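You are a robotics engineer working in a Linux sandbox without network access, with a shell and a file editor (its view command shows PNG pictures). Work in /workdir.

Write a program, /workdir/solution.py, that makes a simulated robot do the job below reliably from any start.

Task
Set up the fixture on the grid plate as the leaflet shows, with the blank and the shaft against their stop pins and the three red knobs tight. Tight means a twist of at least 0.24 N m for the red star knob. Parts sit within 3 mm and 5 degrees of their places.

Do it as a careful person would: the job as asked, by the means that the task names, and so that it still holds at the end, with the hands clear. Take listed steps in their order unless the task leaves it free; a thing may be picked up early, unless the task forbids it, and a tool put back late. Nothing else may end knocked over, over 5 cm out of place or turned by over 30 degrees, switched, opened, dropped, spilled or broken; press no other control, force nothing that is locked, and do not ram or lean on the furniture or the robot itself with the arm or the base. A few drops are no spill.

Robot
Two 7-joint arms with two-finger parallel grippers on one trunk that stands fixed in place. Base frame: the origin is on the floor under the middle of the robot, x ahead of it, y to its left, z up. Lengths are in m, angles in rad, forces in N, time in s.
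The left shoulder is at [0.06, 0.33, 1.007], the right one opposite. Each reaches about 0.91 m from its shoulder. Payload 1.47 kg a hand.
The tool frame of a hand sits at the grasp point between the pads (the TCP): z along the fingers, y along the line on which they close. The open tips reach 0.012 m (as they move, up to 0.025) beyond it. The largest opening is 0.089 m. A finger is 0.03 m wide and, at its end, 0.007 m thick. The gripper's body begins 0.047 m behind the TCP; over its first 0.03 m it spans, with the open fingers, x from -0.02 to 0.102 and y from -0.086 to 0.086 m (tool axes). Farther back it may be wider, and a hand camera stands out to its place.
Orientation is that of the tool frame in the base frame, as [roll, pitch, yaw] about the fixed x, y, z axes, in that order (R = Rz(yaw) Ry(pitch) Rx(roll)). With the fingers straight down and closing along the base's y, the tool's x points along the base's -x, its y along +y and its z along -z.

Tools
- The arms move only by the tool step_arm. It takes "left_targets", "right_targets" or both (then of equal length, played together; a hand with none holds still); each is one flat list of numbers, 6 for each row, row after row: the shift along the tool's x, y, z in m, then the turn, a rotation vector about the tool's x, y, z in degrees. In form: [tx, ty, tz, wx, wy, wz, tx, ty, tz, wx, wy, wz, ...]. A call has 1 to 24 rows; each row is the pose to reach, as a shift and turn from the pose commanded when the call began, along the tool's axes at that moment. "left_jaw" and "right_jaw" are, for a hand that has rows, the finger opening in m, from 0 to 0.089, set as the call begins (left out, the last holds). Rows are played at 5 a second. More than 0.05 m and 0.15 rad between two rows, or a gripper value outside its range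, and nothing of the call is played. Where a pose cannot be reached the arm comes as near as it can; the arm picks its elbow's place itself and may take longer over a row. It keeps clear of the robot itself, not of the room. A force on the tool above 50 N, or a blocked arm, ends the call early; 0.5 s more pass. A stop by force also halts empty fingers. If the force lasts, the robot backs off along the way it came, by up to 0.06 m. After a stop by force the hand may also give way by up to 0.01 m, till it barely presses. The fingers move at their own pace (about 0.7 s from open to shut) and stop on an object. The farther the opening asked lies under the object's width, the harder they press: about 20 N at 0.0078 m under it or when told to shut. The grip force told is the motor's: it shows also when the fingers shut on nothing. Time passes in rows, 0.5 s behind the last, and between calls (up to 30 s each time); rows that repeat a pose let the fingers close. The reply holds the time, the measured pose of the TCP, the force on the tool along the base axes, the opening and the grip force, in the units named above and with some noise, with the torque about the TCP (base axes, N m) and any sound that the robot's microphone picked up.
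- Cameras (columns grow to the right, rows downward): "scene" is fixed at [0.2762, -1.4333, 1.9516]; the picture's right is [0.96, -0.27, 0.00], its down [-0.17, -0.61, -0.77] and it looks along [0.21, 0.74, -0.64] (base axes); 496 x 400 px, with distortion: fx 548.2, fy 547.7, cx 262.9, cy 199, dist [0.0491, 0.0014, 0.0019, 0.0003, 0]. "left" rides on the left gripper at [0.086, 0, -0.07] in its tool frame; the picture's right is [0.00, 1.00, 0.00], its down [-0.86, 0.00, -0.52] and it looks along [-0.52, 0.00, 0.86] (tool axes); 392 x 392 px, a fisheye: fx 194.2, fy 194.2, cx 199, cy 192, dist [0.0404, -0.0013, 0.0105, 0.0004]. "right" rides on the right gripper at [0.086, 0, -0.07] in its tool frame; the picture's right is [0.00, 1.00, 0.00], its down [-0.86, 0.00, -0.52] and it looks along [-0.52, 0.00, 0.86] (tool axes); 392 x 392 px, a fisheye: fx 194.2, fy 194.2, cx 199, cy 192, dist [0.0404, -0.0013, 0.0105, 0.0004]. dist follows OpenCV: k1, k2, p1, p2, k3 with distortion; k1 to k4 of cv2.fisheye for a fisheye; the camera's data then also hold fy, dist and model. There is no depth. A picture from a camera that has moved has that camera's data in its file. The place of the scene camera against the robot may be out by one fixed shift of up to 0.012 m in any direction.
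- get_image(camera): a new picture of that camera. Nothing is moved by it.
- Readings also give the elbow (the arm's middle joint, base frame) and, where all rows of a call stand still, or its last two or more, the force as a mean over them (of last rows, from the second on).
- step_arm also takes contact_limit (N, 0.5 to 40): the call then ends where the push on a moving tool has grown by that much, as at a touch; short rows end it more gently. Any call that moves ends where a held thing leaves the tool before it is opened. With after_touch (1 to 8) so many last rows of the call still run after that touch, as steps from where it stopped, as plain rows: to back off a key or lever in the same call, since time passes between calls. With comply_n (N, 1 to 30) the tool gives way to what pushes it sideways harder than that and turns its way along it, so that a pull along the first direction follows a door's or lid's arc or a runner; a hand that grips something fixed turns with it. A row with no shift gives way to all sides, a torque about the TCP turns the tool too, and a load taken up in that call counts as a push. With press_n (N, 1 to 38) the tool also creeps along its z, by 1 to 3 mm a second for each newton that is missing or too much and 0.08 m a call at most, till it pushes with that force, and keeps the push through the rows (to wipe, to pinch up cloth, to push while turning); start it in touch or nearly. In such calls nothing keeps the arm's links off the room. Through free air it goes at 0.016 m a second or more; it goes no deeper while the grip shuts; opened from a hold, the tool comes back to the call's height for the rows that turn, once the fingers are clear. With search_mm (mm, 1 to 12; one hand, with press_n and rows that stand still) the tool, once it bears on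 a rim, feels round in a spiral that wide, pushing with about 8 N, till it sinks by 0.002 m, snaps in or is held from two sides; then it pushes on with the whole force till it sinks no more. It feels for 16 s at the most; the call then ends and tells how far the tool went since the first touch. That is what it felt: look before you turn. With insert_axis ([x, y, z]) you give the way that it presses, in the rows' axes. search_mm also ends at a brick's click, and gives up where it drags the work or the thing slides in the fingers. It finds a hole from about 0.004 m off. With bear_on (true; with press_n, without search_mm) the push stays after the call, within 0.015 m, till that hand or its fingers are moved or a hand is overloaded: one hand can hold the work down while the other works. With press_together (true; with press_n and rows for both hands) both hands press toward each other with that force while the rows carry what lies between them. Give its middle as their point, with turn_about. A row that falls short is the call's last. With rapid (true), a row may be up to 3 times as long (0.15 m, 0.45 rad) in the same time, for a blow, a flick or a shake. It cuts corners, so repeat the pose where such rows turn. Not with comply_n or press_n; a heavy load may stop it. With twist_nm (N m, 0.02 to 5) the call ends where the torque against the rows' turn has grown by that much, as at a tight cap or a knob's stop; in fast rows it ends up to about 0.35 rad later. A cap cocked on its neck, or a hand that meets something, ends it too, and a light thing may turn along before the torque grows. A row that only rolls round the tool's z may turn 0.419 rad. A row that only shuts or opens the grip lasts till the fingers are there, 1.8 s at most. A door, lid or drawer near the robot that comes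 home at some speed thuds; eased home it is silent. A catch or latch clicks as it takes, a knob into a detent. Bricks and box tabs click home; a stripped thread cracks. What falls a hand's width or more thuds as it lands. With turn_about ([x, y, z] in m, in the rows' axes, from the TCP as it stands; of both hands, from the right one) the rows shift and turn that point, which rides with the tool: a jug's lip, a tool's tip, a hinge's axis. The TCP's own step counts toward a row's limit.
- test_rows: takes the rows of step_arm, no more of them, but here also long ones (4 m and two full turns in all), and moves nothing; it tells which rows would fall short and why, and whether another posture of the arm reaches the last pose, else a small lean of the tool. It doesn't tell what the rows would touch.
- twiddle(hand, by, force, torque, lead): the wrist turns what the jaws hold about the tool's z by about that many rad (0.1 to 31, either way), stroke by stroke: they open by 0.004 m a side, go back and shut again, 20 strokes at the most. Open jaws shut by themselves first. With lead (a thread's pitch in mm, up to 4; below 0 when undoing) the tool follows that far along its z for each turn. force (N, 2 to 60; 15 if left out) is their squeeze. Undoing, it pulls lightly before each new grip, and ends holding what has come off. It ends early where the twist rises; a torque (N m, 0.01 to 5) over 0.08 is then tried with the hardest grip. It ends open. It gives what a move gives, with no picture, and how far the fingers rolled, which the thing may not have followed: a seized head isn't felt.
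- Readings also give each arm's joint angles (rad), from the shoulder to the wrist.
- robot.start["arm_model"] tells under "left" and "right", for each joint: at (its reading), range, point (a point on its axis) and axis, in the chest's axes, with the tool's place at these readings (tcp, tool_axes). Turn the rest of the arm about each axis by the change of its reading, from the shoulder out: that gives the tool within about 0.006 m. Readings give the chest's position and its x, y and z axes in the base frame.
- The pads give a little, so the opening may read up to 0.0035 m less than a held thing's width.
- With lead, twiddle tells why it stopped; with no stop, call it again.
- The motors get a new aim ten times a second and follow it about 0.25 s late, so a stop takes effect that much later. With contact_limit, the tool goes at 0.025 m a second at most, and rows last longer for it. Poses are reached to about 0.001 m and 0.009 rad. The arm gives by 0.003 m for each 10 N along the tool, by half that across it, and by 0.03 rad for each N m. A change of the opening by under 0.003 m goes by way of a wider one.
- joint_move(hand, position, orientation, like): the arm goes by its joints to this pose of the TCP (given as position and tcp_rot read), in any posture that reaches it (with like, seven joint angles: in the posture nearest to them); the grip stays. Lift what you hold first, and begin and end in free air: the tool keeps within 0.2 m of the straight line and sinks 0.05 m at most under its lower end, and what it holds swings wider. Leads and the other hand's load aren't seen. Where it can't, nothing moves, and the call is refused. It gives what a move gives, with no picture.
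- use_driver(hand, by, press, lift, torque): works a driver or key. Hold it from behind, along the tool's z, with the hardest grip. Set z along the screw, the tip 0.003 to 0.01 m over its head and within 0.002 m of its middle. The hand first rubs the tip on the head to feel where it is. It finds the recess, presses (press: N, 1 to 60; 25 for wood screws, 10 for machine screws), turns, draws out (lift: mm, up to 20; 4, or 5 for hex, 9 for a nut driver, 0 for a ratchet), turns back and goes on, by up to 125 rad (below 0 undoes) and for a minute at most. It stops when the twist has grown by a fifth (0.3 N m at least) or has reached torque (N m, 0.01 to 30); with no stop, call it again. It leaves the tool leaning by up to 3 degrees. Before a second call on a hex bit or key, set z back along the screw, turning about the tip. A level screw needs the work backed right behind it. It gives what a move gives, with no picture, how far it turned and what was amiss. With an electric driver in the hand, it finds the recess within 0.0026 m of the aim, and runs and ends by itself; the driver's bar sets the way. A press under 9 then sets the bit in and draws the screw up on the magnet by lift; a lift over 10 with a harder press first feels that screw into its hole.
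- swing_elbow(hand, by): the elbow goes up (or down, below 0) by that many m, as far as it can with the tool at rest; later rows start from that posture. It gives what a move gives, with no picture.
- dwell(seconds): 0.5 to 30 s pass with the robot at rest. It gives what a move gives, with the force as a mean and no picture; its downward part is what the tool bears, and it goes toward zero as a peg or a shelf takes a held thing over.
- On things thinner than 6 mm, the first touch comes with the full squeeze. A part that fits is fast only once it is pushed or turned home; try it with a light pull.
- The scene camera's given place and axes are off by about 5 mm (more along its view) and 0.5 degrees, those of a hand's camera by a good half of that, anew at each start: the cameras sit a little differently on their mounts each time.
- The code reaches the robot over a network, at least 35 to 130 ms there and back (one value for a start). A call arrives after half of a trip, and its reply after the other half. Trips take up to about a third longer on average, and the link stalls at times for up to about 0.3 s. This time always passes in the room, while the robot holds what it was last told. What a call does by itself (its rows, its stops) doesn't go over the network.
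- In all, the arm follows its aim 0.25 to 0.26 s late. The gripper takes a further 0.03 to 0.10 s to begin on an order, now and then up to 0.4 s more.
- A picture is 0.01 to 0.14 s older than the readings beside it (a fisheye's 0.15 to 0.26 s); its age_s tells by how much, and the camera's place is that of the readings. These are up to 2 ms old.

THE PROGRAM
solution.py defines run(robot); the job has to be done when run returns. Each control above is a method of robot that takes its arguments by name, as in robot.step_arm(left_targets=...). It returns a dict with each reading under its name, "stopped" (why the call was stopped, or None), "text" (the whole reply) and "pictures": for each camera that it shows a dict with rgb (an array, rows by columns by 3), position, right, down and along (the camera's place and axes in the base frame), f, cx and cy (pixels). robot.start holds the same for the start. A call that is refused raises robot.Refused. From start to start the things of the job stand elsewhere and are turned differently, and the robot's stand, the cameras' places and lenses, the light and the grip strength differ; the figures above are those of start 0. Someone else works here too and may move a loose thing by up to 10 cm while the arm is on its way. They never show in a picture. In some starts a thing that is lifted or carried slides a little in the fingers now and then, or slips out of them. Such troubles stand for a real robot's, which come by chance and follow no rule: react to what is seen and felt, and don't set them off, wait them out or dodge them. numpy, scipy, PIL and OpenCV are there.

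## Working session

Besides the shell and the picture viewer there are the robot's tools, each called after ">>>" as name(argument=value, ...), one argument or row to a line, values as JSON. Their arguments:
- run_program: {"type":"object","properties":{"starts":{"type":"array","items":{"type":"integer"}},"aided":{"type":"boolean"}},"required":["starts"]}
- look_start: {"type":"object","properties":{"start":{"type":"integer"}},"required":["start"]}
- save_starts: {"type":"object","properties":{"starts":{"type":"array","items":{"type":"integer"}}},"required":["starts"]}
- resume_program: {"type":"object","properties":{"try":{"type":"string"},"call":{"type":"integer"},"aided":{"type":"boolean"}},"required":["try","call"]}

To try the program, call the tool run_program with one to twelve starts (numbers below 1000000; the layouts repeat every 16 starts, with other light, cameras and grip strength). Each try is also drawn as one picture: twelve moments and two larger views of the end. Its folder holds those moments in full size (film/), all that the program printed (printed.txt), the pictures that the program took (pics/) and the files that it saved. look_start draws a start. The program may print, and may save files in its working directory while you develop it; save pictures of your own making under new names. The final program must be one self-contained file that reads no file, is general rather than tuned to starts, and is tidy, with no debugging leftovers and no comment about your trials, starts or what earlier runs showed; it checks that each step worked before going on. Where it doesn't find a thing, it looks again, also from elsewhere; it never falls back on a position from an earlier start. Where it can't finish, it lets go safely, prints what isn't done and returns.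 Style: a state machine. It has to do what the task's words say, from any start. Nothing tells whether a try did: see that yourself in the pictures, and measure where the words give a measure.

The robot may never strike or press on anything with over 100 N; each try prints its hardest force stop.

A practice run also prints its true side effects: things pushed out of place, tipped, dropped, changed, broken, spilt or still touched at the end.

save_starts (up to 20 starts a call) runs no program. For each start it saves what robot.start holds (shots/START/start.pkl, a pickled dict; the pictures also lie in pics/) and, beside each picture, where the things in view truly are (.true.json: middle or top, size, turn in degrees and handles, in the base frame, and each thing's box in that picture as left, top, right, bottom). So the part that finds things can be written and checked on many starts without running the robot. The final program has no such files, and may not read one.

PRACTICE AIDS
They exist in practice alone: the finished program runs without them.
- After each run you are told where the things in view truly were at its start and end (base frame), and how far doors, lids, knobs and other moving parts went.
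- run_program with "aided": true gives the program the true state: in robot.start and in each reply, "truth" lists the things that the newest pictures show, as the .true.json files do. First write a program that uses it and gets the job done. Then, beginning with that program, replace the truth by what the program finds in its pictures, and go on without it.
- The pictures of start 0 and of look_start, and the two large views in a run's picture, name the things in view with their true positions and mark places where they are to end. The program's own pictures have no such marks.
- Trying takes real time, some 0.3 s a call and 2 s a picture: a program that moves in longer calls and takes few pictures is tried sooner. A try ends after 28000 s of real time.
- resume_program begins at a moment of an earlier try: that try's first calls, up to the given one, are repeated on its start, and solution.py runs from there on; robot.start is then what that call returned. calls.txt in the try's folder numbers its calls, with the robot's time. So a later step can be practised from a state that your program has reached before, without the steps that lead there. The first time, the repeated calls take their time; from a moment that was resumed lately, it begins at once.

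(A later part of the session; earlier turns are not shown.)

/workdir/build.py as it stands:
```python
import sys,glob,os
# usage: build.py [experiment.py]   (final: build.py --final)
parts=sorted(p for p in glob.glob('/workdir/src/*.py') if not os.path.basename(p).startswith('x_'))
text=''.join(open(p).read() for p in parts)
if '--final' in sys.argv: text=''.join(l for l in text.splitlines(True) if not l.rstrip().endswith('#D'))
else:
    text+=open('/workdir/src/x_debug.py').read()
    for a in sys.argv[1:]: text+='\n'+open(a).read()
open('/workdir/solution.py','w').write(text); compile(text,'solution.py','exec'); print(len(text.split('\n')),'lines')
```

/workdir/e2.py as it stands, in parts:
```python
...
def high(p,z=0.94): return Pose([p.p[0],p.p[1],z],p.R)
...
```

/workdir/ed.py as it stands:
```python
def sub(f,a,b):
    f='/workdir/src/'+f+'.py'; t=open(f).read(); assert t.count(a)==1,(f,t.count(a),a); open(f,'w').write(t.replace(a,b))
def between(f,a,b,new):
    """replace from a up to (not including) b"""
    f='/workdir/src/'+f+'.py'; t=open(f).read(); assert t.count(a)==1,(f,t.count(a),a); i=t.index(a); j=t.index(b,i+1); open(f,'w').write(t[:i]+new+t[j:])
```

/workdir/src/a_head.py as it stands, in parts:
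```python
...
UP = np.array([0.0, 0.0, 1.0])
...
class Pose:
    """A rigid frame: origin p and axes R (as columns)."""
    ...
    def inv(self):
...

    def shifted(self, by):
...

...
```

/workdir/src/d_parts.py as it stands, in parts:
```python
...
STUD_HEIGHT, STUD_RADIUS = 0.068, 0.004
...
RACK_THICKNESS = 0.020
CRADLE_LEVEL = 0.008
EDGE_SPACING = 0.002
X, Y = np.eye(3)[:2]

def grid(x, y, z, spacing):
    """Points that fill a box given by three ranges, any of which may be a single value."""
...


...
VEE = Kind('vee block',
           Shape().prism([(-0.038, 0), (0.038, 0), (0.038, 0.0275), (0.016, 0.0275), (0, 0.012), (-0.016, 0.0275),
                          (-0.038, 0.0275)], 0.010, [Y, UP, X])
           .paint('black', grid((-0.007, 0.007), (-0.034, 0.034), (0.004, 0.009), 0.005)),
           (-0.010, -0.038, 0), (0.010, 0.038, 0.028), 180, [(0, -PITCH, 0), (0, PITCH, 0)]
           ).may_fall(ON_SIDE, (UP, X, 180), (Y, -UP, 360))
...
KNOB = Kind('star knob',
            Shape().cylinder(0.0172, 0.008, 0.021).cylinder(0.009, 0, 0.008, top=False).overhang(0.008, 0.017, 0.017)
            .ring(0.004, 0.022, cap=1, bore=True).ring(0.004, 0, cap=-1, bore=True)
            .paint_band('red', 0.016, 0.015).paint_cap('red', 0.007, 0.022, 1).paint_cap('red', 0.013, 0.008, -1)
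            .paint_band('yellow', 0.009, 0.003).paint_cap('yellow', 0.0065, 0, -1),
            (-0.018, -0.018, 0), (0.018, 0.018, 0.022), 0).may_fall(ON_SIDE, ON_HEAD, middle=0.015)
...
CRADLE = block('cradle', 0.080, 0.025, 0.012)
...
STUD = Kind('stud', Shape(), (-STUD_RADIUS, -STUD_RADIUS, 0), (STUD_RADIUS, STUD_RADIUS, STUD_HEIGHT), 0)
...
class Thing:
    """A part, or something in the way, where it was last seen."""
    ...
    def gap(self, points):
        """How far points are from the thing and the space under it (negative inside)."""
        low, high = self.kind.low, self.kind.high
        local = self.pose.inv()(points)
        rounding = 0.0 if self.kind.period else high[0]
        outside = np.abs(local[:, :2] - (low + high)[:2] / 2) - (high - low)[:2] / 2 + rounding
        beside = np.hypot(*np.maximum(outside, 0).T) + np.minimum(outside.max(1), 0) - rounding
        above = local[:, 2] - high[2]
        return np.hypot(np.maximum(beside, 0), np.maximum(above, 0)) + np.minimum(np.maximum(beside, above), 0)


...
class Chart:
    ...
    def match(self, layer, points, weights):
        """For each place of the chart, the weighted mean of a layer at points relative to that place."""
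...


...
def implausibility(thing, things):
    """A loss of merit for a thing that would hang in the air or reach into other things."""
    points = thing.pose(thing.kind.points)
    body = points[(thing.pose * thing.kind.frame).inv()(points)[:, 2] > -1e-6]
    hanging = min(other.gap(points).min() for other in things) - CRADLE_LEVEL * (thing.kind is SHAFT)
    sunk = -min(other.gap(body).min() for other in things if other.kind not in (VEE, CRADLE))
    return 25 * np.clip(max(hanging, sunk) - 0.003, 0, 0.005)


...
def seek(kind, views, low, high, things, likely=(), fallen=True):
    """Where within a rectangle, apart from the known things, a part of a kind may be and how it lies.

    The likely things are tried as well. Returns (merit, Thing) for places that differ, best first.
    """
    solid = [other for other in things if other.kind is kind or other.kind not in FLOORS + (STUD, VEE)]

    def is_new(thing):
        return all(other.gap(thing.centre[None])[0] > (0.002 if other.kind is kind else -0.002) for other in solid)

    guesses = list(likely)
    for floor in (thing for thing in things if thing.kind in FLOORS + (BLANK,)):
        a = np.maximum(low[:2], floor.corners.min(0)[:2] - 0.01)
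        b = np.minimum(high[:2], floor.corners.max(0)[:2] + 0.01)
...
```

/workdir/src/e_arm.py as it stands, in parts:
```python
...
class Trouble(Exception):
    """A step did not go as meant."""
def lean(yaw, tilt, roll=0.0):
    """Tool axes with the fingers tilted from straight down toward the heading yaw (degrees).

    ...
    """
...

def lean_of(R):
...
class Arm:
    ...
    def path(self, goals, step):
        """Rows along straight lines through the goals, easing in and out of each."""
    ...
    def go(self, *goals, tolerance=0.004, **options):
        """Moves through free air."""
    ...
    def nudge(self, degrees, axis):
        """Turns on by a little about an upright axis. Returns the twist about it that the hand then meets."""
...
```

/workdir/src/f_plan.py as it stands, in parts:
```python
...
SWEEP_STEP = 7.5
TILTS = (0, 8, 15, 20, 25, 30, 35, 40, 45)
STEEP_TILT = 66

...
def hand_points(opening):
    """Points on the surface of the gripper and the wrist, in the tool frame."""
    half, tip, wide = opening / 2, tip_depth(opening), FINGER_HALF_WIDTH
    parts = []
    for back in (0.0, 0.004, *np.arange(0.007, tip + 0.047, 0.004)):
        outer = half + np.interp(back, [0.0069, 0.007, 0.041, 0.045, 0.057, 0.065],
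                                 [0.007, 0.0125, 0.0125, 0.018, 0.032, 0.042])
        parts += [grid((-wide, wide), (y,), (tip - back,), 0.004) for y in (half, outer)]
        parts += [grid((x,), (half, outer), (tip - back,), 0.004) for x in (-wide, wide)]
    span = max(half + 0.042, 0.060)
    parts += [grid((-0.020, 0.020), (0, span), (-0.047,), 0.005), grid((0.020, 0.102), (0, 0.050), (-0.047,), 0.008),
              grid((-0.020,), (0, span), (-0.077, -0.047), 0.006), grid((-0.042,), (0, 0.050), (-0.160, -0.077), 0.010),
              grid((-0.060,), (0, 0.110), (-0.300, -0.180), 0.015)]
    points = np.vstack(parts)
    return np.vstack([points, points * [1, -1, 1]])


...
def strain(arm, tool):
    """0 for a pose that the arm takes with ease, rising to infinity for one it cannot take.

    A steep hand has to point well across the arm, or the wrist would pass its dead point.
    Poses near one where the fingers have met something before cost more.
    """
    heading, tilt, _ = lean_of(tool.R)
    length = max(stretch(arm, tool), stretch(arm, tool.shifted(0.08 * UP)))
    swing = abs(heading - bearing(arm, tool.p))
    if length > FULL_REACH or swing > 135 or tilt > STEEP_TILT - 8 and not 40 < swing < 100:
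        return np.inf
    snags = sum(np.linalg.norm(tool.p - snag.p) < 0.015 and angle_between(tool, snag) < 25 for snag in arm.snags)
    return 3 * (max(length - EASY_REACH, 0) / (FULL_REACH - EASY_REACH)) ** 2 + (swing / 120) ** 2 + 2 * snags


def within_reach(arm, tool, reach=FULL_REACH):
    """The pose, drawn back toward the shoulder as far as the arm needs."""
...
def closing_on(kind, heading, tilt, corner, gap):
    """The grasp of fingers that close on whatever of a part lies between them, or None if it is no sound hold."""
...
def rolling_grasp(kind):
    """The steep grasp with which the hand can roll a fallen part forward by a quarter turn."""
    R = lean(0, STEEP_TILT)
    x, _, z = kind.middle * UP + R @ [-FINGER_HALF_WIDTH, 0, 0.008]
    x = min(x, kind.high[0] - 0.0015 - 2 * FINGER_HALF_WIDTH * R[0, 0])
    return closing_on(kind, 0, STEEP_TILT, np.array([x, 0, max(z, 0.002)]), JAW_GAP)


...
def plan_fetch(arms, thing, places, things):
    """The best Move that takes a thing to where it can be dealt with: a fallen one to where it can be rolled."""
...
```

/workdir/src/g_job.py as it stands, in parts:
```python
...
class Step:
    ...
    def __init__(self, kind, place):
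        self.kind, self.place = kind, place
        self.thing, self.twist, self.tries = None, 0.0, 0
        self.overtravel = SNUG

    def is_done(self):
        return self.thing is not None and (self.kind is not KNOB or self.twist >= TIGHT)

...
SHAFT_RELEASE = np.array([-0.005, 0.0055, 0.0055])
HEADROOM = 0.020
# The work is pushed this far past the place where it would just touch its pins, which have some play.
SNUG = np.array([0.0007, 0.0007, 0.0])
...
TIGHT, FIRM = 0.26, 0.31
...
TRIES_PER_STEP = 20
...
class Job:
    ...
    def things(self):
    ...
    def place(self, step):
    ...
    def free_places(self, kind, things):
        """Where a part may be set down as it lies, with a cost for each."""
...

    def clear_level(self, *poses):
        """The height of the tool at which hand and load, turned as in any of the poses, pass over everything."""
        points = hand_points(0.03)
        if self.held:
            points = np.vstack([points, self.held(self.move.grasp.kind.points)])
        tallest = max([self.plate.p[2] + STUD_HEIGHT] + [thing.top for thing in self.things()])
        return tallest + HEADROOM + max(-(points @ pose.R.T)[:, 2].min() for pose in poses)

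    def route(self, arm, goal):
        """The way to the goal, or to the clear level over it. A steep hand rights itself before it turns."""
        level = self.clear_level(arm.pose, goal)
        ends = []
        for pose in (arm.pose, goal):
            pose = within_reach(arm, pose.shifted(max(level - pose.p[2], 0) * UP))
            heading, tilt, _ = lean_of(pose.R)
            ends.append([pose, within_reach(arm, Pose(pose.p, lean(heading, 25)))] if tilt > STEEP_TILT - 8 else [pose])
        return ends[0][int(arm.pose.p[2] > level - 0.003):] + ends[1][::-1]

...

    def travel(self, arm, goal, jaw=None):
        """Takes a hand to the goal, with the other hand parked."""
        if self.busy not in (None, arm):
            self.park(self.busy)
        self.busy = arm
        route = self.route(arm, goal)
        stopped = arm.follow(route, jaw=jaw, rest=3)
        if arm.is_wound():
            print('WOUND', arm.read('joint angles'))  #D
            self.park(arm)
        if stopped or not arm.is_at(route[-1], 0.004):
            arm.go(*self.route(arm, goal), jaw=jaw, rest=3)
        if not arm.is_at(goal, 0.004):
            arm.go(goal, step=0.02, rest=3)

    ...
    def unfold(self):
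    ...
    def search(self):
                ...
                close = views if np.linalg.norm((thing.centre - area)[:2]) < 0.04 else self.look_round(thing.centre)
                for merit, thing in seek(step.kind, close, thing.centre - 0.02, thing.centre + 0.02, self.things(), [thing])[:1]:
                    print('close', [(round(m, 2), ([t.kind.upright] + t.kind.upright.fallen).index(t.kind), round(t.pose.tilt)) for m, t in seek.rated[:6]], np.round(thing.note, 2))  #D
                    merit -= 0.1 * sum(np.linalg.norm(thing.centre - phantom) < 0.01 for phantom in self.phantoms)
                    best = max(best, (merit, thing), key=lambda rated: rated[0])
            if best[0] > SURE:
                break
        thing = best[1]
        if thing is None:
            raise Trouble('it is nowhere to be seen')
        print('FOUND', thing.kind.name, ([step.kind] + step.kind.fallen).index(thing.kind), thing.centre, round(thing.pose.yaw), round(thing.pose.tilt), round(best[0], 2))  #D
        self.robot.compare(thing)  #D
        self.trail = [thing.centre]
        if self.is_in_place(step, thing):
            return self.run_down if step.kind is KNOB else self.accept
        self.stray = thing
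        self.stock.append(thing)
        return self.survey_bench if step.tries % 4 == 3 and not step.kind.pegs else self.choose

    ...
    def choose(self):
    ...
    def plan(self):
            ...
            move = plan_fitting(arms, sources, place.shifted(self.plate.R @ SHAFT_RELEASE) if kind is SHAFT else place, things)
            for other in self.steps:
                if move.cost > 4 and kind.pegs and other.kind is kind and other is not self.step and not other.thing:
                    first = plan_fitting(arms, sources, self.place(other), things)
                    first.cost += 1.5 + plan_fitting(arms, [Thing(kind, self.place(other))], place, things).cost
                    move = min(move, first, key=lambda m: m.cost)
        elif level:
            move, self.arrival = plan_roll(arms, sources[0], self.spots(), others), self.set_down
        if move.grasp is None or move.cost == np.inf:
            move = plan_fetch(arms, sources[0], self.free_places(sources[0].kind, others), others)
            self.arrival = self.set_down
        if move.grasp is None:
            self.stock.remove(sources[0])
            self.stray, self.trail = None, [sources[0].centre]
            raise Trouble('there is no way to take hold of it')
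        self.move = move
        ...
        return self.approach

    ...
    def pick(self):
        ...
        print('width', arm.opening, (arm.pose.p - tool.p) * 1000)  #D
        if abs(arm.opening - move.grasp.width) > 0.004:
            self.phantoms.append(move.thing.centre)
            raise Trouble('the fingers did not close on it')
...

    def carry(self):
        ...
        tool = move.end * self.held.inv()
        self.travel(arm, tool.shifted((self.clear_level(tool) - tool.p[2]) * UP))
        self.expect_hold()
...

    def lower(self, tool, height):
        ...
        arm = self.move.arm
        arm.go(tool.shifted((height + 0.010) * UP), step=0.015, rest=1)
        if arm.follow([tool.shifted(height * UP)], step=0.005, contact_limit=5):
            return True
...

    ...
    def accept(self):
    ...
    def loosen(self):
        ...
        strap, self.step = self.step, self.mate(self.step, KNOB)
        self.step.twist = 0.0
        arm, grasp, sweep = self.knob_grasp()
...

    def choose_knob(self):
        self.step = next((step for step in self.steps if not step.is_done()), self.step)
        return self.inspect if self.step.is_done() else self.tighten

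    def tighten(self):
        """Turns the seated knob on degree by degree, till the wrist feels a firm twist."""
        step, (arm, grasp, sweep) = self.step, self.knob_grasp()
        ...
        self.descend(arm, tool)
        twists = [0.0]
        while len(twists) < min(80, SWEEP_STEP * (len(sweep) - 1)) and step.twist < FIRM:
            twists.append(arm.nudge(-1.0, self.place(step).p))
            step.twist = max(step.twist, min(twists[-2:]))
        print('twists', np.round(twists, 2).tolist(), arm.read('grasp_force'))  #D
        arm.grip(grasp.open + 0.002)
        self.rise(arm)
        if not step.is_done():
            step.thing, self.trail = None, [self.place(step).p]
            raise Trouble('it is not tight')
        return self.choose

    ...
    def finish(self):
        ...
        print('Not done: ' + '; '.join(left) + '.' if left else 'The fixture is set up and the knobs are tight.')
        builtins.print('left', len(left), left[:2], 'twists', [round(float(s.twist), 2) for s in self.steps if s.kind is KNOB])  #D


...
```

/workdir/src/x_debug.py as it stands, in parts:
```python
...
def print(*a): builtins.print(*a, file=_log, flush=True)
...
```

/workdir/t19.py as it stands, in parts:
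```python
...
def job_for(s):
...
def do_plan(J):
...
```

```bash
cd /workdir; sed -n 322,365p runs/022_start2/log.txt | grep -v "pic " | cut -c1-200 | sed 's/F\[.*\] T\[[^]]*\]//'; for f in runs/022_start1 runs/022_start2 runs/022_start3; do grep -B3 -A3 "WOUND" $f/log.txt | cut -c1-200 | sed 's/F\[.*\] T\[[^]]*\]//' | tail -7; done
```

```text
  #252 387.4 step r n7 [0.7959, -0.4894, 0.8787] [-17.9, 30.1, -0.2]  o0.089 g0.1 q[0.0, 0.8, -0.3, 1.4, 0.3, 0.5, -0.0] {'right_jaw': 0.089}  
  #254 389.6 step r n7 [0.8111, -0.5785, 0.878] [-18.3, 30.1, 0.1]  o0.089 g0.0 q[-0.2, 0.9, -0.2, 1.1, 0.3, 0.6, -0.2] {'right_jaw': 0.089}  
maybe [ 0.7379 -0.4533  0.7745] 0.42 [0.33 0.75 0.  ]
FOUND rest pad 0 [0.7866 0.1925 0.7829] 0 10 0.68
truth - seen [-159.4   84.8  -16.3] tilt 0 10 yaw -68.0 -0.1
offset rest pad [ 64.8427 212.2256  14.9821] 0.0 9.7
== choose the rest pad at row 0, column 2
== plan the rest pad at row 0, column 2
plan 4.47 set_down left [-57.  53. -16.] [-45.  55.   0.] 0.024 [0.7856 0.1923 0.777 ] [ 0.56   -0.0794  0.752 ]
== approach the rest pad at row 0, column 2
  #256 394.0 step r n7 [0.6105, -0.5288, 0.9869] [-10.1, 12.1, 0.1]  o0.089 g0.0 q[-0.1, 0.2, -0.3, 1.8, 0.1, 0.9, -0.3]   
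  #257 394.9 join r n0 [0.61, -0.5298, 0.987] [-10.2, 12.0, 0.1]  o0.089 g0.1 q[-0.1, 0.2, -0.3, 1.8, 0.1, 1.0, -0.3]   
  #258 399.5 step l n20 [0.7831, 0.209, 0.8789] [-57.5, 52.4, -15.6]  o0.0542 g0.0 q[-0.3, 1.0, 0.5, 1.1, 0.6, 1.0, -1.6] {'left_jaw': 0.054}  
  #259 401.2 step l n5 [0.784, 0.2091, 0.8554] [-57.5, 52.4, -15.5]  o0.0542 g0.2 q[-0.3, 1.1, 0.5, 1.1, 0.6, 1.0, -1.6]   
refit [0.0953 0.2372 0.    ] 0.0 0.63 0.78
== pick the rest pad at row 0, column 2
  #261 402.6 step l n3 [0.7843, 0.2089, 0.8399] [-56.9, 52.6, -16.3]  o0.0341 g0.0 q[-0.3, 1.1, 0.5, 1.1, 0.6, 1.0, -1.6] {'left_jaw': 0.034}  
  #262 405.2 step l n7 [0.7844, 0.2084, 0.807] [-56.4, 52.6, -16.4]  o0.0341 g0.1 q[-0.3, 1.1, 0.5, 1.1, 0.6, 1.0, -1.6] {'contact_limit': 5}  
  #263 406.4 step l n3 [0.7844, 0.2086, 0.8036] [-56.4, 52.6, -16.4]  o0.0341 g0.1 q[-0.3, 1.2, 0.5, 1.1, 0.6, 1.0, -1.6]   
  #264 407.7 step l n3 [0.7839, 0.2097, 0.8051] [-56.4, 52.6, -16.4]  o0.0341 g0.1 q[-0.3, 1.2, 0.5, 1.1, 0.6, 1.0, -1.6]   
  #265 408.9 step l n3 [0.7855, 0.2094, 0.805] [-56.4, 52.6, -16.4]  o0.0341 g0.1 q[-0.3, 1.2, 0.5, 1.1, 0.6, 1.0, -1.6]   
  #266 410.3 step l n2 [0.7854, 0.209, 0.8056] [-56.4, 52.6, -16.4]  o0.0213 g28.8 q[-0.3, 1.2, 0.5, 1.1, 0.6, 1.0, -1.6] {'left_jaw': 0.0}  
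width 0.0213 [ 0.9052 -0.0165  0.4804]
  #267 411.8 step l n4 [0.7859, 0.21, 0.8241] [-56.4, 52.6, -16.4]  o0.0204 g27.8 q[-0.3, 1.1, 0.5, 1.1, 0.6, 1.0, -1.6]   
== carry the rest pad at row 0, column 2
  #268 415.9 step l n17 [0.5505, -0.0692, 0.8906] [-45.5, 55.0, 0.5]  o0.02 g27.8 q[0.6, 0.4, 0.1, 1.9, 2.8, 0.1, -2.9]   
WOUND [0.583, 0.398, 0.129, 1.888, 2.777, 0.105, -2.871]
  #269 420.4 step l n18 [0.6078, 0.5306, 0.9881] [9.9, 12.4, 0.3]  o0.02 g27.8 q[-0.5, 1.1, 1.2, 0.4, 2.0, -1.6, -3.1]   
Trouble with the rest pad at row 0, column 2: it found no way there; nothing moved.
== recover the rest pad at row 0, column 2
  #270 421.8 step l n8 [0.6075, 0.5304, 0.9911] [9.9, 12.5, 0.3]  o0.02 g27.9 q[-0.6, 1.1, 1.4, 0.5, 1.9, -1.6, -3.0] {'contact_limit': 12}  ['left hand out of r
== carry the rest pad at row 0, column 2
  #271 426.6 step l n20 [0.5446, -0.0679, 0.8974] [-44.6, 55.1, -0.5]  o0.02 g27.7 q[-0.3, 0.9, 1.3, 2.2, 0.8, -0.7, -1.3]   
  #272 428.1 step l n4 [0.5497, -0.0683, 0.8908] [-45.3, 55.0, 0.3]  o0.02 g27.8 q[-0.2, 0.9, 1.2, 2.2, 0.8, -0.7, -1.3]   
in hand 0.4 0.64 0.02
truth - seen [189.1  89.6 -99.4] tilt 0 0 yaw -80.0 -45.1
== set_down the rest pad at row 0, column 2
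  #274 430.7 step l n9 [0.5507, -0.0686, 0.7971] [-45.5, 55.1, 0.5]  o0.02 g28.1 q[-0.2, 1.2, 1.1, 2.1, 0.5, -0.8, -1.3]   
  #275 431.7 step l n2 [0.5502, -0.068, 0.7971] [-44.6, 55.4, 0.0]  o0.02 g27.6 q[-0.2, 1.2, 1.1, 2.1, 0.5, -0.8, -1.3]   
  #276 433.0 step l n6 [0.5493, -0.0674, 0.7971] [-44.4, 55.3, -0.1]  o0.02 g28.4 q[-0.2, 1.2, 1.1, 2.1, 0.5, -0.8, -1.3] {'contact_limit': 5} STOP 3: touch 
  #3267 5189.6 step r n19 [0.5501, -0.1812, 0.8787] [26.4, 12.0, 0.1]  o0.0887 g0.0 q[-0.9, 0.4, 1.3, 2.2, -0.6, 0.7, 0.2] {'right_jaw': 0.089}  
  #3268 pic 1251 right
  #3269 5191.7 step r n7 [0.4515, -0.1382, 0.8768] [25.9, 12.2, 0.0]  o0.0887 g0.1 q[-1.4, 0.3, 1.9, 2.5, -0.5, 0.6, 0.4] {'right_jaw': 0.089}  
WOUND [-1.426, 0.319, 1.869, 2.482, -0.545, 0.606, 0.401]
  #3270 5194.9 step r n12 [0.6083, -0.5294, 0.9877] [-10.4, 12.0, -0.2]  o0.0887 g0.1 q[-1.4, 0.5, 1.3, 1.7, -0.6, 1.1, 0.2]   
  #3271 5197.5 join r n0 [0.6102, -0.5299, 0.9876] [-9.7, 12.0, 0.1]  o0.0887 g0.1 q[-0.0, 0.2, -0.4, 1.8, 0.2, 1.0, -0.3]   
  #3272 5201.1 step r n15 [0.4544, -0.1392, 0.8763] [25.5, 12.0, -0.3]  o0.0887 g0.0 q[0.4, -0.1, 0.1, 2.5, 0.0, 0.5, 0.0] {'right_jaw': 0.089}  
== approach the heel post at row -3, column 3
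  #2597 3843.1 step r n22 [0.568, -0.0587, 0.8777] [-49.8, 55.9, -0.2]  o0.0486 g0.1 q[1.7, 0.9, -1.1, 1.8, -0.2, 0.9, 1.8] {'right_jaw': 0.048}  
  #2598 3844.7 step r n5 [0.5693, -0.0577, 0.8795] [-50.3, 65.9, 0.4]  o0.0486 g0.0 q[1.7, 1.1, -1.1, 1.8, -0.3, 0.9, 1.9] {'right_jaw': 0.048}  
WOUND [1.714, 1.075, -1.141, 1.78, -0.265, 0.916, 1.866]
  #2599 3849.5 step r n21 [0.6123, -0.5314, 0.9893] [-10.1, 12.1, 0.1]  o0.0486 g0.0 q[0.4, 0.4, -0.9, 1.7, 0.4, 1.0, -0.4]   
  #2600 3851.1 join r n0 [0.6098, -0.5295, 0.9874] [-10.2, 11.7, -0.1]  o0.0486 g0.0 q[-0.0, 0.2, -0.4, 1.8, 0.1, 1.0, -0.3]   
  #2601 3856.5 step r n24 [0.5681, -0.0588, 0.8768] [-50.4, 66.0, 0.7]  o0.0486 g0.2 q[1.1, 0.7, -0.2, 1.7, -1.1, 1.3, 2.3] {'right_jaw': 0.048}  
  #1377 2142.3 step r n7 [0.5431, -0.322, 0.8754] [10.5, 11.8, -0.1]  o0.0889 g0.0 q[-1.4, 0.3, 1.4, 2.3, -0.5, 0.6, 0.2] {'right_jaw': 0.089}  
  #1378 pic 337 right
  #1379 2144.3 step r n7 [0.4613, -0.257, 0.8792] [10.6, 12.0, -0.1]  o0.0889 g0.0 q[-1.9, 0.4, 2.1, 2.6, -0.6, 0.6, 0.4] {'right_jaw': 0.089}  
WOUND [-1.92, 0.386, 2.077, 2.567, -0.585, 0.63, 0.426]
  #1380 2146.9 step r n10 [0.6082, -0.5309, 0.9877] [-10.3, 12.1, 0.3]  o0.0889 g0.1 q[-1.4, 0.5, 1.2, 1.8, -0.5, 1.0, 0.1]   
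  #1381 2149.3 join r n0 [0.6107, -0.5299, 0.9876] [-10.0, 12.2, -0.1]  o0.0889 g0.1 q[-0.1, 0.2, -0.3, 1.8, 0.1, 0.9, -0.3]   
  #1382 2152.5 step r n13 [0.4599, -0.2565, 0.8774] [10.5, 11.7, 0.2]  o0.0889 g0.1 q[0.2, -0.2, -0.0, 2.6, -0.0, 0.5, 0.0] {'right_jaw': 0.089}  
```

```bash
cd /workdir; python3 - <<'E'
import re,glob,collections,numpy as np
D=collections.defaultdict(list)
for f in glob.glob('runs/02[12]*/log.txt'):
    w=None
    for l in open(f):
        if l.startswith('== plan'): k=' '.join(l.split()[3:5])
        m=re.match(r'plan \S+ (\S+) \S+ \[(.*?)\] \[.*?\] (\S+)',l)
        if m: w=float(m[3]); arr=m[1]
        if l.startswith('width'): D[k,arr=='set_down',round(w,3)].append(round((float(l.split()[1])-w)*1000,1))
for k,v in sorted(D.items()): print(k,len(v),np.sort(v)[:3],np.sort(v)[-3:])
E
grep -h "^twists" runs/02[12]*/log.txt | awk '{print $NF}' | sort -n | uniq | tr '\n' ' '; grep -h "^twists" runs/021_start7/log.txt | cut -c1-400
```

```text
('blank at', False, 0.056) 18 [-0.2 -0.2 -0.1] [0.1 0.1 0.1]
('heel post', False, 0.018) 38 [-0.7 -0.5 -0.5] [0.2 0.2 0.2]
('heel post', True, 0.018) 7 [-0.5 -0.5 -0.5] [-0.4 -0.3 -0.3]
('heel post', True, 0.046) 1 [-29.] [-29.]
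('rest pad', False, 0.024) 44 [-3.5 -0.6 -0.6] [0.2 0.3 0.4]
('rest pad', True, 0.022) 1 [1.5] [1.5]
('rest pad', True, 0.024) 27 [-2.7 -1.1 -0.8] [1.  1.  1.2]
('shaft at', False, 0.03) 12 [-0.4 -0.3  0. ] [0.2 0.2 0.4]
('star knob', False, 0.035) 34 [-19.8  -0.5  -0.3] [1.1 1.2 1.6]
('star knob', True, 0.022) 3 [0.1 0.1 0.2] [0.1 0.1 0.2]
('star knob', True, 0.034) 11 [0.1 0.2 0.3] [1.3 1.7 1.8]
('stop pin', False, 0.016) 54 [-0.9 -0.7 -0.5] [0.2 0.3 0.3]
('stop pin', True, 0.01) 1 [0.] [0.]
('stop pin', True, 0.016) 8 [-0.5 -0.5 -0.4] [-0.2 -0.1  0. ]
('stop pin', True, 0.038) 2 [1.3 1.6] [1.3 1.6]
('strap clamp', False, 0.024) 34 [-23.9  -0.4  -0.2] [0.2 0.3 0.4]
('strap clamp', True, 0.012) 2 [0.  0.1] [0.  0.1]
('strap clamp', True, 0.024) 6 [-0.1 -0.1  0. ] [0.1 0.3 0.5]
('vee block', False, 0.076) 29 [-0.4 -0.4 -0.2] [0.3 0.4 0.6]
('vee block', True, 0.028) 2 [0.5 0.6] [0.5 0.6]
('vee block', True, 0.076) 3 [-0.2  0.   0.1] [-0.2  0.   0.1]
19.4 19.9 20.0 20.1 20.3 21.8 22.6 23.2 25.0 25.4 26.4 26.6 26.7 26.8 26.9 27.0 27.2 27.3 27.4 27.5 27.9 28.1 28.2 twists [0.0, 0.21, 0.2, 0.28, 0.29, 0.3, 0.24, 0.28, 0.32, 0.26, 0.23, 0.27, 0.25, 0.25, 0.19, 0.2, 0.15, 0.13, 0.08, 0.12, 0.1, 0.12, 0.14, 0.23, 0.25, 0.32, 0.32] 25.0
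twists [0.0, 0.11, 0.16, 0.2, 0.19, 0.17, 0.19, 0.21, 0.24, 0.23, 0.21, 0.23, 0.2, 0.2, 0.24, 0.25, 0.28, 0.22, 0.28, 0.32, 0.24, 0.29, 0.38, 0.29, 0.17, 0.27, 0.3, 0.38, 0.3, 0.22, 0.34, 0.31] 27.9
twists [0.0, 0.13, 0.12, 0.13, 0.2, 0.15, 0.2, 0.22, 0.16, 0.22, 0.19, 0.25, 0.26, 0.25, 0.26, 0.2, 0.26, 0.3, 0.28, 0.28, 0.34, 0.29, 0.33, 0.35] 27.5
```

```bash
cd /workdir; cp -r src src_022; cat > /tmp/p.py <<'E'
from ed import *
# vee groove as real geometry
sub('d_parts',"""        above = local[:, 2] - high[2]
""","""        above = local[:, 2] - (np.minimum(high[2], GROOVE + np.abs(local[:, 1])) if self.kind is VEE else high[2])
""")
sub('d_parts',"CRADLE_LEVEL = 0.008\n","CRADLE_LEVEL = 0.008\nGROOVE = 0.012\n")
sub('d_parts',"(0.016, 0.0275), (0, 0.012), (-0.016, 0.0275)","(0.016, 0.0275), (0, GROOVE), (-0.016, 0.0275)")
sub('d_parts',"if other.kind not in (VEE, CRADLE))","if other.kind is not CRADLE)")
sub('d_parts',"FLOORS + (STUD, VEE)]","FLOORS + (STUD,)]")
# hand model
between('f_plan',"    parts += [grid((-0.020, 0.020), (0, span)","    points = np.vstack(parts)","""    parts += [grid((-0.020, 0.020), (0, span), (-0.047,), 0.005), grid((0.020, 0.102), (0, 0.050), (-0.047,), 0.008),
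              grid((-0.020,), (0, span), (-0.077, -0.047), 0.006), grid((-0.042,), (0, 0.050), (-0.100, -0.077), 0.007),
              grid((-0.055, -0.020), (0, 0.020), (-0.077,), 0.007), grid((-0.055,), (0, 0.020), (-0.100, -0.077), 0.007),
              grid((-0.062,), (0, 0.060), (-0.170, -0.100), 0.007), grid((-0.060,), (0, 0.110), (-0.300, -0.180), 0.015)]
""")
sub('f_plan',"+ 2 * snags","+ 6 * snags")
sub('f_plan',"tilt > STEEP_TILT - 8 and","tilt > STEEP and")
sub('f_plan',"STEEP_TILT = 66","STEEP, ROLLING_TILT = 50, 66")
sub('f_plan',"R = lean(0, STEEP_TILT)","R = lean(0, ROLLING_TILT)")
sub('f_plan',"closing_on(kind, 0, STEEP_TILT,","closing_on(kind, 0, ROLLING_TILT,")
sub('g_job',"if tilt > STEEP_TILT - 8 else","if tilt > STEEP else")
E
python3 /tmp/p.py 2>&1 || PYTHONPATH=$PYTHONPATH:/workdir python3 /tmp/p.py; for s in 0 4 8 12; do (python3 t19.py $s $((s+1)) $((s+2)) $((s+3)) > /tmp/t19_$s.txt 2>&1 &) ; done; sleep 45; cat /tmp/t19_*.txt | sed 's/inse://g; s/(0s)//g; s/(1s)//g' | cut -c1-420; nproc
```

```text
0 pad:l0.2/t20 pad:r0.2/t20 pad:l0.8/t8(2s) pin:r0.2/t25 pin:r0.8/t40 pin:l0.5/t35(2s) pin:l0.5/t35(3s) post:l1.0/t40 post:r0.4/t15 post:l0.0/t-0 block:l4.3/t35RELAY block:r2.4/t8 block:l0.4/t35 shaft:lay_:r3.0/t30 blank:lay_:r0.4/t35 clamp:slip:r2.1/t35 clamp:slip:r0.9/t20 clamp:slip:l0.2/t20 knob:scre:r1.7/t40(2s) knob:scre:r0.9/t-0 knob:scre:r0.9/t-0
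1 pad:l0.2/t20 pad:r0.3/t30 pad:l0.8/t8(2s) pin:r0.2/t25 pin:r0.8/t40 pin:l0.5/t35(2s) pin:l0.5/t35(3s) post:l1.0/t40 post:r0.7/t40 post:l0.0/t-0 block:l4.3/t35RELAY block:r2.4/t8 block:l0.4/t35 shaft:lay_:r2.7/t15 blank:lay_:r0.4/t35 clamp:slip:r1.8/t35 clamp:slip:r1.0/t20 clamp:slip:l0.4/t25 knob:scre:r1.7/t40(2s) knob:scre:r0.9/t-0 knob:scre:r0.9/t-0
12 pad:l0.2/t20 pad:l0.6/t30 pad:l0.8/t8 pin:r0.2/t25 pin:r0.8/t40 pin:l0.5/t35(2s) pin:l0.5/t35(3s) post:l1.0/t40 post:r0.9/t45 post:l0.0/t-0 block:l4.3/t35RELAY block:r2.4/t8 block:l0.4/t35 shaft:lay_:r2.7/t15 blank:lay_:r0.4/t35 clamp:slip:r1.8/t35 clamp:slip:r0.9/t20 clamp:slip:r1.0/t15 knob:scre:r1.7/t40(2s) knob:scre:r0.9/t-0 knob:scre:r0.9/t-0
13 pad:l0.2/t20 pad:r0.4/t35 pad:l0.8/t8 pin:r0.2/t25 pin:r0.8/t40 pin:l0.5/t35(2s) pin:l0.5/t35(3s) post:l1.0/t40 post:r0.7/t40 post:l0.0/t-0 block:l4.3/t35RELAY block:r2.4/t8 block:l0.4/t35 shaft:lay_:r3.1/t35 blank:lay_:r0.4/t35 clamp:slip:r1.8/t35 clamp:slip:r0.9/t20 clamp:slip:r0.7/t15 knob:scre:r1.7/t40(2s) knob:scre:r0.9/t-0 knob:scre:r0.9/t-0
4 pad:l0.2/t20 pad:r0.3/t30 pad:l0.8/t8(2s) pin:r0.2/t25 pin:r0.8/t40 pin:l0.5/t35(2s) pin:l0.5/t35(3s) post:l1.0/t40 post:r0.6/t30 post:l0.0/t-0 block:l4.3/t35RELAY block:r2.4/t8 block:l0.4/t35 shaft:lay_:r2.8/t15 blank:lay_:r0.4/t35 clamp:slip:r1.8/t35 clamp:slip:r1.0/t20 clamp:slip:r0.6/t15 knob:scre:r1.7/t40(2s) knob:scre:r0.9/t-0 knob:scre:r0.9/t-0
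5 pad:l0.2/t20 pad:l0.6/t30 pad:l0.8/t8(2s) pin:r0.2/t25 pin:r0.8/t40 pin:l0.5/t35(2s) pin:l0.5/t35(3s) post:l1.0/t40 post:r0.7/t40 post:l0.0/t-0 block:l4.3/t35RELAY block:r2.4/t8 block:l0.4/t35 shaft:lay_:r2.7/t15 blank:lay_:r0.4/t35 clamp:slip:r2.1/t35 clamp:slip:r1.0/t20 clamp:slip:r0.7/t15 knob:scre:r1.7/t40(2s) knob:scre:r0.9/t-0 knob:scre:r0.9/t-0
8 pad:l0.2/t20 pad:r0.3/t35 pad:l0.8/t8(2s) pin:r0.2/t25 pin:r0.8/t40 pin:l0.5/t35(2s) pin:l0.5/t35(3s) post:l1.0/t40 post:r0.7/t45 post:l0.0/t-0 block:l4.3/t35RELAY block:r2.4/t8 block:l0.5/t35 shaft:lay_:r3.2/t45 blank:lay_:r0.4/t35 clamp:slip:r2.0/t35 clamp:slip:r1.0/t20 clamp:slip:r0.7/t15 knob:scre:r1.7/t40(2s) knob:scre:r0.9/t-0 knob:scre:r0.9/t-0
9 pad:l0.2/t20 pad:r0.2/t25 pad:l0.8/t8(2s) pin:r0.2/t25 pin:r0.8/t40 pin:l0.5/t35(2s) pin:l0.5/t35(3s) post:l1.0/t40 post:r0.6/t25 post:l0.0/t-0 block:l4.3/t35RELAY block:r2.4/t8 block:l0.4/t35 shaft:lay_:r3.0/t35 blank:lay_:r0.4/t35 clamp:slip:r2.1/t35 clamp:slip:r0.9/t20 clamp:slip:l0.4/t35 knob:scre:r1.7/t40(2s) knob:scre:r0.9/t-0 knob:scre:r0.9/t-0
2
```

```bash
cd /workdir; cat > /tmp/p.py <<'E'
from ed import *
between('g_job',"    def clear_level(self, *poses):","    def travel(self","""    def bulk(self, opening):
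        \"\"\"Points on the hand and on what it holds, in the tool frame.\"\"\"
        points = hand_points(round(opening, 3))
        return np.vstack([points, self.held(self.move.grasp.kind.points)]) if self.held else points

    def clear_level(self, *poses):
        \"\"\"The height of the tool at which hand and load, turned as in any of the poses, pass over everything.\"\"\"
        tallest = max([self.plate.p[2] + STUD_HEIGHT] + [thing.top for thing in self.things()])
        return tallest + HEADROOM + max(-(self.bulk(0.03) @ pose.R.T)[:, 2].min() for pose in poses)

    def carrying_level(self, pose):
        \"\"\"The height of the tool at which hand and load pass over what stands near a pose.\"\"\"
        points = pose(self.bulk(self.move.grasp.width))
        tops = np.full(len(points), self.furniture[0].top + LOWEST_CARRY)
        for thing in self.things():
            near = thing.gap(points + np.outer(thing.centre[2] - points[:, 2], UP)) < BERTH
            tops[near] = np.maximum(tops[near], thing.top + HEADROOM)
        return pose.p[2] + (tops - points[:, 2]).max()

    def route(self, arm, goal):
        \"\"\"The way to over the goal. A steep hand rights itself before it turns, and a load is kept low.\"\"\"
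        level = self.clear_level(arm.pose, goal)
        ends = []
        for pose in (arm.pose, goal):
            pose = within_reach(arm, pose.shifted(max(level - pose.p[2], 0) * UP))
            heading, tilt, _ = lean_of(pose.R)
            ends.append([pose, within_reach(arm, Pose(pose.p, lean(heading, 25)))] if tilt > STEEP else [pose])
        if not self.held:
            return ends[0][int(arm.pose.p[2] > level - 0.003):] + ends[1][::-1]
        poses = [arm.pose] + arm.path(ends[0][1:] + ends[1][::-1], 0.035)
        levels = np.maximum.accumulate([self.carrying_level(pose) for pose in poses + poses[-1:]])[1:]
        return [within_reach(arm, Pose((*pose.p[:2], max(z, arm.pose.p[2])), pose.R)) for pose, z in zip(poses, levels)]

    def park(self, arm):
        arm.go(*self.route(arm, arm.home), arm.home, rest=0, tolerance=0.05)
        with contextlib.suppress(self.robot.Refused):
            arm.unfold()

""")
sub('g_job',"HEADROOM = 0.020\n","HEADROOM, BERTH, LOWEST_CARRY = 0.018, 0.025, 0.045\n")
sub('g_job',"self.travel(arm, tool.shifted((self.clear_level(tool) - tool.p[2]) * UP))","self.travel(arm, tool.shifted((self.carrying_level(tool) - tool.p[2]) * UP))")
sub('g_job',"""        arm.go(tool.shifted((height + 0.010) * UP), step=0.015, rest=1)
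""","")
# roll or fetch, whichever is easier
sub('g_job',"""        if move.grasp is None or move.cost == np.inf:
            move = plan_fetch(arms, sources[0], self.free_places(sources[0].kind, others), others)
            self.arrival = self.set_down
        if move.grasp is None:
            self.stock.remove(sources[0])
            self.stray, self.trail = None, [sources[0].centre]
""","""        if move.cost > (6 if upright else 2):
            fetch = plan_fetch(arms, sources[0], self.free_places(sources[0].kind, others), others)
            if fetch.cost + 0.5 < move.cost:
                move, self.arrival = fetch, self.set_down
        if move.cost == np.inf:
            self.stock.remove(sources[0])
            self.stray, self.trail = None, [sources[0].centre]
            self.phantoms.append(sources[0].centre)
""")
sub('g_job',"""        if thing is None:
            raise Trouble('it is nowhere to be seen')""","""        if thing is None:
            step.tries += TRIES_PER_STEP // 3
            raise Trouble('it is nowhere to be seen')""")
sub('g_job',"if abs(arm.opening - move.grasp.width) > 0.004:\n            self.phantoms","if not -0.0025 < arm.opening - move.grasp.width < 0.004:\n            self.phantoms")
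# two rounds of tightening
sub('g_job',"self.thing, self.twist, self.tries = None, 0.0, 0","self.thing, self.tries, self.tight_rounds = None, 0, 0")
sub('g_job',"self.twist >= TIGHT)","self.tight_rounds > 0)")
sub('g_job',"self.step.twist = 0.0","self.step.tight_rounds = 0")
between('g_job',"    def choose_knob(self):","    def tighten(self)","""    def choose_knob(self):
        \"\"\"Goes round the knobs twice, since tightening one clamp can ease another.\"\"\"
        self.step = min((step for step in self.steps if step.kind is KNOB), key=lambda step: step.tight_rounds)
        return self.tighten if self.step.tight_rounds < 2 else self.inspect

""")
between('g_job',"        twists = [0.0]\n","        print('twists'","""        twists, held = [0.0], 0.0
        while len(twists) < min(80, SWEEP_STEP * (len(sweep) - 1)) and held < FIRM:
            twists.append(arm.nudge(-1.0, self.place(step).p))
            held = max(held, min(twists[-2:]))
        step.held = getattr(step, 'held', []) + [round(float(held), 2)]  #D
""")
sub('g_job',"""        if not step.is_done():
            step.thing, self.trail = None, [self.place(step).p]
            raise Trouble('it is not tight')
""","""        if held < TIGHT:
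            step.thing, step.tight_rounds, self.trail = None, 0, [self.place(step).p]
            raise Trouble('it is not tight')
        step.tight_rounds += 1
""")
sub('g_job',"[round(float(s.twist), 2) for s in self.steps if s.kind is KNOB]","[getattr(s, 'held', 0) for s in self.steps if s.kind is KNOB]")
E
PYTHONPATH=$PYTHONPATH:/workdir python3 /tmp/p.py; cat > t26.py <<'E'
from t19 import *
J=job_for(int(sys.argv[1]))
for _ in range(30):
    if J.choose().__name__!='plan': break
    do_plan(J); m=J.move; J.stock.remove(m.thing); arm=m.arm
    tool=(m.start*m.grasp.tool).shifted(0.02*UP); J.held=m.grasp.tool.inv()
    arm.reading={f'{arm.name}_position':tool.p,f'{arm.name}_tcp_rot':Rotation.from_matrix(tool.R).as_euler('xyz')}
    end=m.end*m.grasp.tool; t=time.time(); goal=end.shifted((J.carrying_level(end)-end.p[2])*UP); R=J.route(arm,goal); t=time.time()-t
    low=[int(1000*(p(J.held(m.grasp.kind.points))[:,2].min()-0.74)) for p in R+[goal]]
    builtins.print(J.step.kind.name[-5:],low,len(arm.path(R,0.04)),f'{t:.1f}s'); J.held=None
    if J.step.kind.pegs and np.linalg.norm(m.end.p-J.place(J.step).p)>0.001: J.stock.append(Thing(J.step.kind,m.end))
    else: J.accept()
E
python3 t26.py 3
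```

```text
t pad [63, 86, 86, 86, 86, 86, 86, 96, 108, 108, 108] 10 0.1s
t pad [50, 86, 86, 86, 86, 86, 86, 86, 86, 86, 86, 86, 45] 12 0.1s
t pad [45, 54, 86, 86, 86, 86, 86, 86, 86, 96, 108, 108, 108] 13 0.1s
p pin [63, 86, 86, 86, 86, 86, 86, 86, 86, 86, 86, 86, 44] 12 0.1s
p pin [60, 86, 86, 86, 86, 86, 86, 108, 108, 108, 108, 108] 11 0.1s
p pin [66, 66, 74, 74, 74, 74, 74, 74, 74, 79, 79, 79] 11 0.1s
p pin [86, 86, 86, 86, 86, 86, 86, 86, 86, 86, 85] 11 0.1s
 post [74, 86, 86, 86, 86, 86, 86, 108, 108, 108, 108] 11 0.1s
 post [46, 48, 68, 108, 108, 108, 108, 108, 108, 108, 108, 108, 108] 13 0.1s
 post [45, 45, 45, 45, 78, 108, 108, 108, 108] 10 0.1s
block [48, 47, 68, 68, 68, 68, 69, 74, 108, 108, 108, 108] 12 0.1s
block [108, 108, 108, 108, 108, 108] 7 0.1s
block [45, 45, 45, 45, 47, 68, 68, 68, 68, 68, 73, 108, 108, 108, 108] 15 0.1s
shaft [45, 45, 45, 53, 53, 54, 53, 54, 54, 82, 102, 107, 107, 107, 107, 106] 16 0.2s
blank [45, 45, 48, 48, 88, 108, 108, 108, 108, 108, 108, 108, 108, 108] 14 0.1s
clamp [45, 45, 45, 45, 88, 88, 98, 98, 98, 108, 108, 108, 108, 108] 14 0.1s
clamp [45, 45, 45, 45, 45, 45, 45, 45, 45, 45, 45, 45, 45, 48, 48, 48, 48, 88, 88, 108, 108, 108, 108, 108, 108, 108] 26 0.2s
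clamp [45, 45, 45, 48, 84, 100, 108, 108, 108, 108, 108, 108, 108, 108] 14 0.1s
 knob [45, 45, 45, 45, 48, 75, 100, 108, 108, 108, 108, 108, 108, 108, 108, 108] 17 0.1s
 knob [45, 45, 45, 45, 45, 45, 45, 45, 45, 48, 48, 48, 100, 108, 108, 108, 108, 108] 18 0.1s
 knob [45, 45, 45, 45, 45, 48, 48, 95, 117, 122, 122, 122, 122, 122, 122, 122, 122, 122, 108] 19 0.1s
```

```bash
cd /workdir; time python3 t20.py 5 2 2>&1 | sed 's/([0-9]s)//g; s/set_:/s:/g' | cut -c1-170; df -h /workdir | tail -1
```

```text
rest pad [np.float64(0.024), np.float64(0.024)] [54, 406, 30]
  w 0 L 10 rack [0.619 0.348] 117 inse:l0.2/t20
  w 0 L 12 rack [0.679 0.142] 161 inse:l2.0/t20
  w 1 L 2 bench [0.593 0.272] -160 s:l2.1/t45>w1 s:r0.2/t66>w0 inse:l0.2/t20
  w 1 L 12 rack [0.695 0.305] -73 s:l2.7/t45>w1 s:l0.6/t66>w0 inse:l0.2/t20
  w 2 L 13 rack [0.712 0.149] -99 s:l1.5/t-0>w2 s:r0.2/t66>w1 s:l0.6/t66>w0 inse:l0.2/t20
  w 2 L 6 bench [0.679 0.083] 144 TROUBLE
stop pin [np.float64(0.016), np.float64(0.016)] [92, 440, 72]
  w 0 L 6 rack [0.674 0.159] 118 inse:r0.2/t30
  w 0 L 8 plate [ 0.8   -0.113] 146 inse:r0.2/t25
  w 1 L 5 bench [0.69  0.106] 100 s:l2.5/t-0>w1 s:r0.2/t66>w0 inse:r0.2/t25
  w 1 L 1 plate [ 0.784 -0.033] -120 s:r1.3/t35>w1 s:l0.6/t66>w0 inse:r0.2/t25
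  w 2 L 5 rack [0.66  0.188] -95 s:l0.5/t-0>w2 s:r0.3/t66>w1 s:r0.2/t66>w0 inse:r0.2/t25
  w 2 L 13 bench [0.671 0.121] 14 s:l0.6/t66>w1 s:l1.0/t15>w1 s:l0.6/t66>w0 inse:r0.2/t25
heel post [np.float64(0.018), np.float64(0.018)] [96, 464, 70]
  w 0 L 12 rack [0.734 0.264] -144 inse:l1.0/t40
  w 0 L 2 plate [0.807 0.034] -115 inse:l1.3/t40
  w 1 L 2 rack [0.704 0.169] 177 s:r2.6/t55>w1 s:l0.7/t66>w0 inse:l1.0/t40
  w 1 L 12 bench [0.81  0.194] 69 s:l5.6/t25>w1 s:r0.2/t66>w0 inse:l1.0/t40
  w 2 L 0 rack [0.616 0.283] 59 s:l0.6/t66>w1 s:l1.3/t-0>w1 s:r0.6/t66>w0 inse:l1.0/t40
  w 2 L 15 bench [0.823 0.1  ] -179 s:l0.7/t35>w2 s:r0.3/t66>w1 s:r0.2/t66>w0 inse:l1.0/t40
vee block [np.float64(0.076), np.float64(0.076), np.float64(0.02)] [326, 624, 264, 632]
  w 0 L 0 plate [ 0.678 -0.078] 22 inse:r2.1/t8
  w 0 L 8 rack [0.716 0.368] -39 inse:l4.4/t35
  w 1 L 12 bench [0.8  0.11] -19 s:l8.4/t25>w1 s:r0.2/t66>w0 inse:r2.1/t8
  w 1 L 3 rack [0.78  0.239] 130 s:l1.4/t25>w1 s:l1.3/t66>w0 inse:r2.1/t8
  w 2 L 12 rack [0.744 0.273] 159 s:l1.0/t15>w2 s:r0.4/t66>w1 s:l1.4/t15>w1 s:l1.3/t66>w0 inse:r2.1/t8
  w 2 L 0 rack [0.672 0.264] 134 s:l1.3/t66>w1 s:r1.9/t15>w1 s:r0.2/t66>w0 inse:r2.1/t8
  w 3 L 0 rack [0.692 0.298] 24 s:l0.6/t-0>w3 s:r0.4/t66>w0 inse:r2.1/t8
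  w 3 L 15 plate [ 0.767 -0.05 ] 90 s:l1.2/t45>w3 s:r0.4/t66>w0 inse:r2.1/t8
shaft [] [134]
  w 0 L 11 cradle [ 0.792 -0.418] -159 lay_:r2.8/t20
  w 0 L 14 plate [ 0.75  -0.206] 171 lay_:r4.5/t20
blank [np.float64(0.036), np.float64(0.056)] [180, 180, 356]
  w 0 L 11 bench [ 0.828 -0.32 ] 57 lay_:r1.5/t35
  w 0 L 14 bench [ 0.85 -0.36] 2 lay_:r0.4/t35
  w 1 L 10 bench [ 0.889 -0.288] -25 s:r1.9/t45>w1 s:r0.4/t66>w2 s:l0.9/t66>w0 lay_:r1.9/t20
  w 1 L 0 bench [ 0.847 -0.363] -9 s:r1.5/t35>w1 s:r0.4/t66>w2 s:l0.9/t66>w0 lay_:r1.9/t20
  w 2 L 3 plate [ 0.754 -0.216] -3 s:r0.8/t15>w2 s:l0.9/t66>w0 lay_:r1.9/t20
  w 2 L 5 plate [ 0.8   -0.177] 176 s:r1.1/t25>w2 s:l0.9/t66>w0 lay_:r1.9/t20
strap clamp [np.float64(0.024), np.float64(0.024), np.float64(0.012), np.float64(0.012)] [304, 452, 526, 598, 596]
  w 0 L 1 bench [ 0.533 -0.192] -148 slip:r1.6/t35
  w 0 L 10 bench [ 0.589 -0.293] 88 slip:r2.2/t35
  w 1 L 2 bench [ 0.534 -0.341] -95 s:r1.2/t15>w1 s:l0.6/t66>w2 s:l0.6/t-0>w2 s:l0.6/t66>w0 slip:r1.8/t35
  w 1 L 11 bench [ 0.553 -0.281] 14 s:r0.7/t15>w1 s:r0.4/t66>w2 s:r0.6/t66>w0 slip:l1.7/t35
  w 2 L 9 bench [ 0.579 -0.23 ] -30 s:r0.4/t66>w0 slip:l1.7/t35
  w 2 L 4 bench [ 0.583 -0.221] 137 s:r0.5/t-0>w2 s:r0.5/t66>w0 slip:l1.7/t35
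  w 3 L 1 plate [ 0.609 -0.219] -32 s:r0.4/t66>w2 s:r0.7/t-0>w2 s:r0.5/t66>w0 slip:l1.7/t35
  w 3 L 11 plate [ 0.612 -0.174] -59 s:r0.7/t66>w2 s:r0.7/t-0>w2 s:r0.5/t66>w0 slip:l1.7/t35
  w 4 L 0 plate [ 0.727 -0.051] 165 s:l7.0/t25>w4 s:r0.4/t66>w2 s:l0.6/t66>w0 slip:r1.8/t35
  w 4 L 6 bench [ 0.562 -0.341] 123 s:r1.0/t-0>w4 s:l0.6/t66>w2 s:r0.5/t-0>w2 s:r0.5/t66>w0 slip:l1.7/t35
star knob [np.float64(0.034), np.float64(0.034)] [94, 492, 94]
  w 0 L 13 bench [ 0.711 -0.412] -81 scre:r1.7/t40
  w 0 L 3 bench [ 0.71  -0.419] -62 scre:r1.7/t40
  w 1 L 5 bench [ 0.54 -0.44] 173 s:r1.1/t15>w1 s:r0.4/t66>w0 scre:l1.7/t40
  w 1 L 8 plate [ 0.795 -0.053] -114 s:r3.1/t35>w1 s:r0.4/t66>w0 scre:l1.7/t40
  w 2 L 6 bench [ 0.772 -0.344] -85 s:r0.6/t15>w2 s:r0.4/t66>w1 s:l0.5/t-0>w1 s:r0.4/t66>w0 scre:l1.7/t40
  w 2 L 14 bench [ 0.654 -0.3  ] -73 s:r0.6/t15>w2 s:r0.4/t66>w1 s:l0.5/t-0>w1 s:r0.4/t66>w0 scre:l1.7/t40
/dev/vda        252G  5.0G   77G   7% /
real	1m3.611s
user	1m2.937s
sys	0m0.100s
```

```bash
cd /workdir; python3 build.py
```

```text
1941 lines
```

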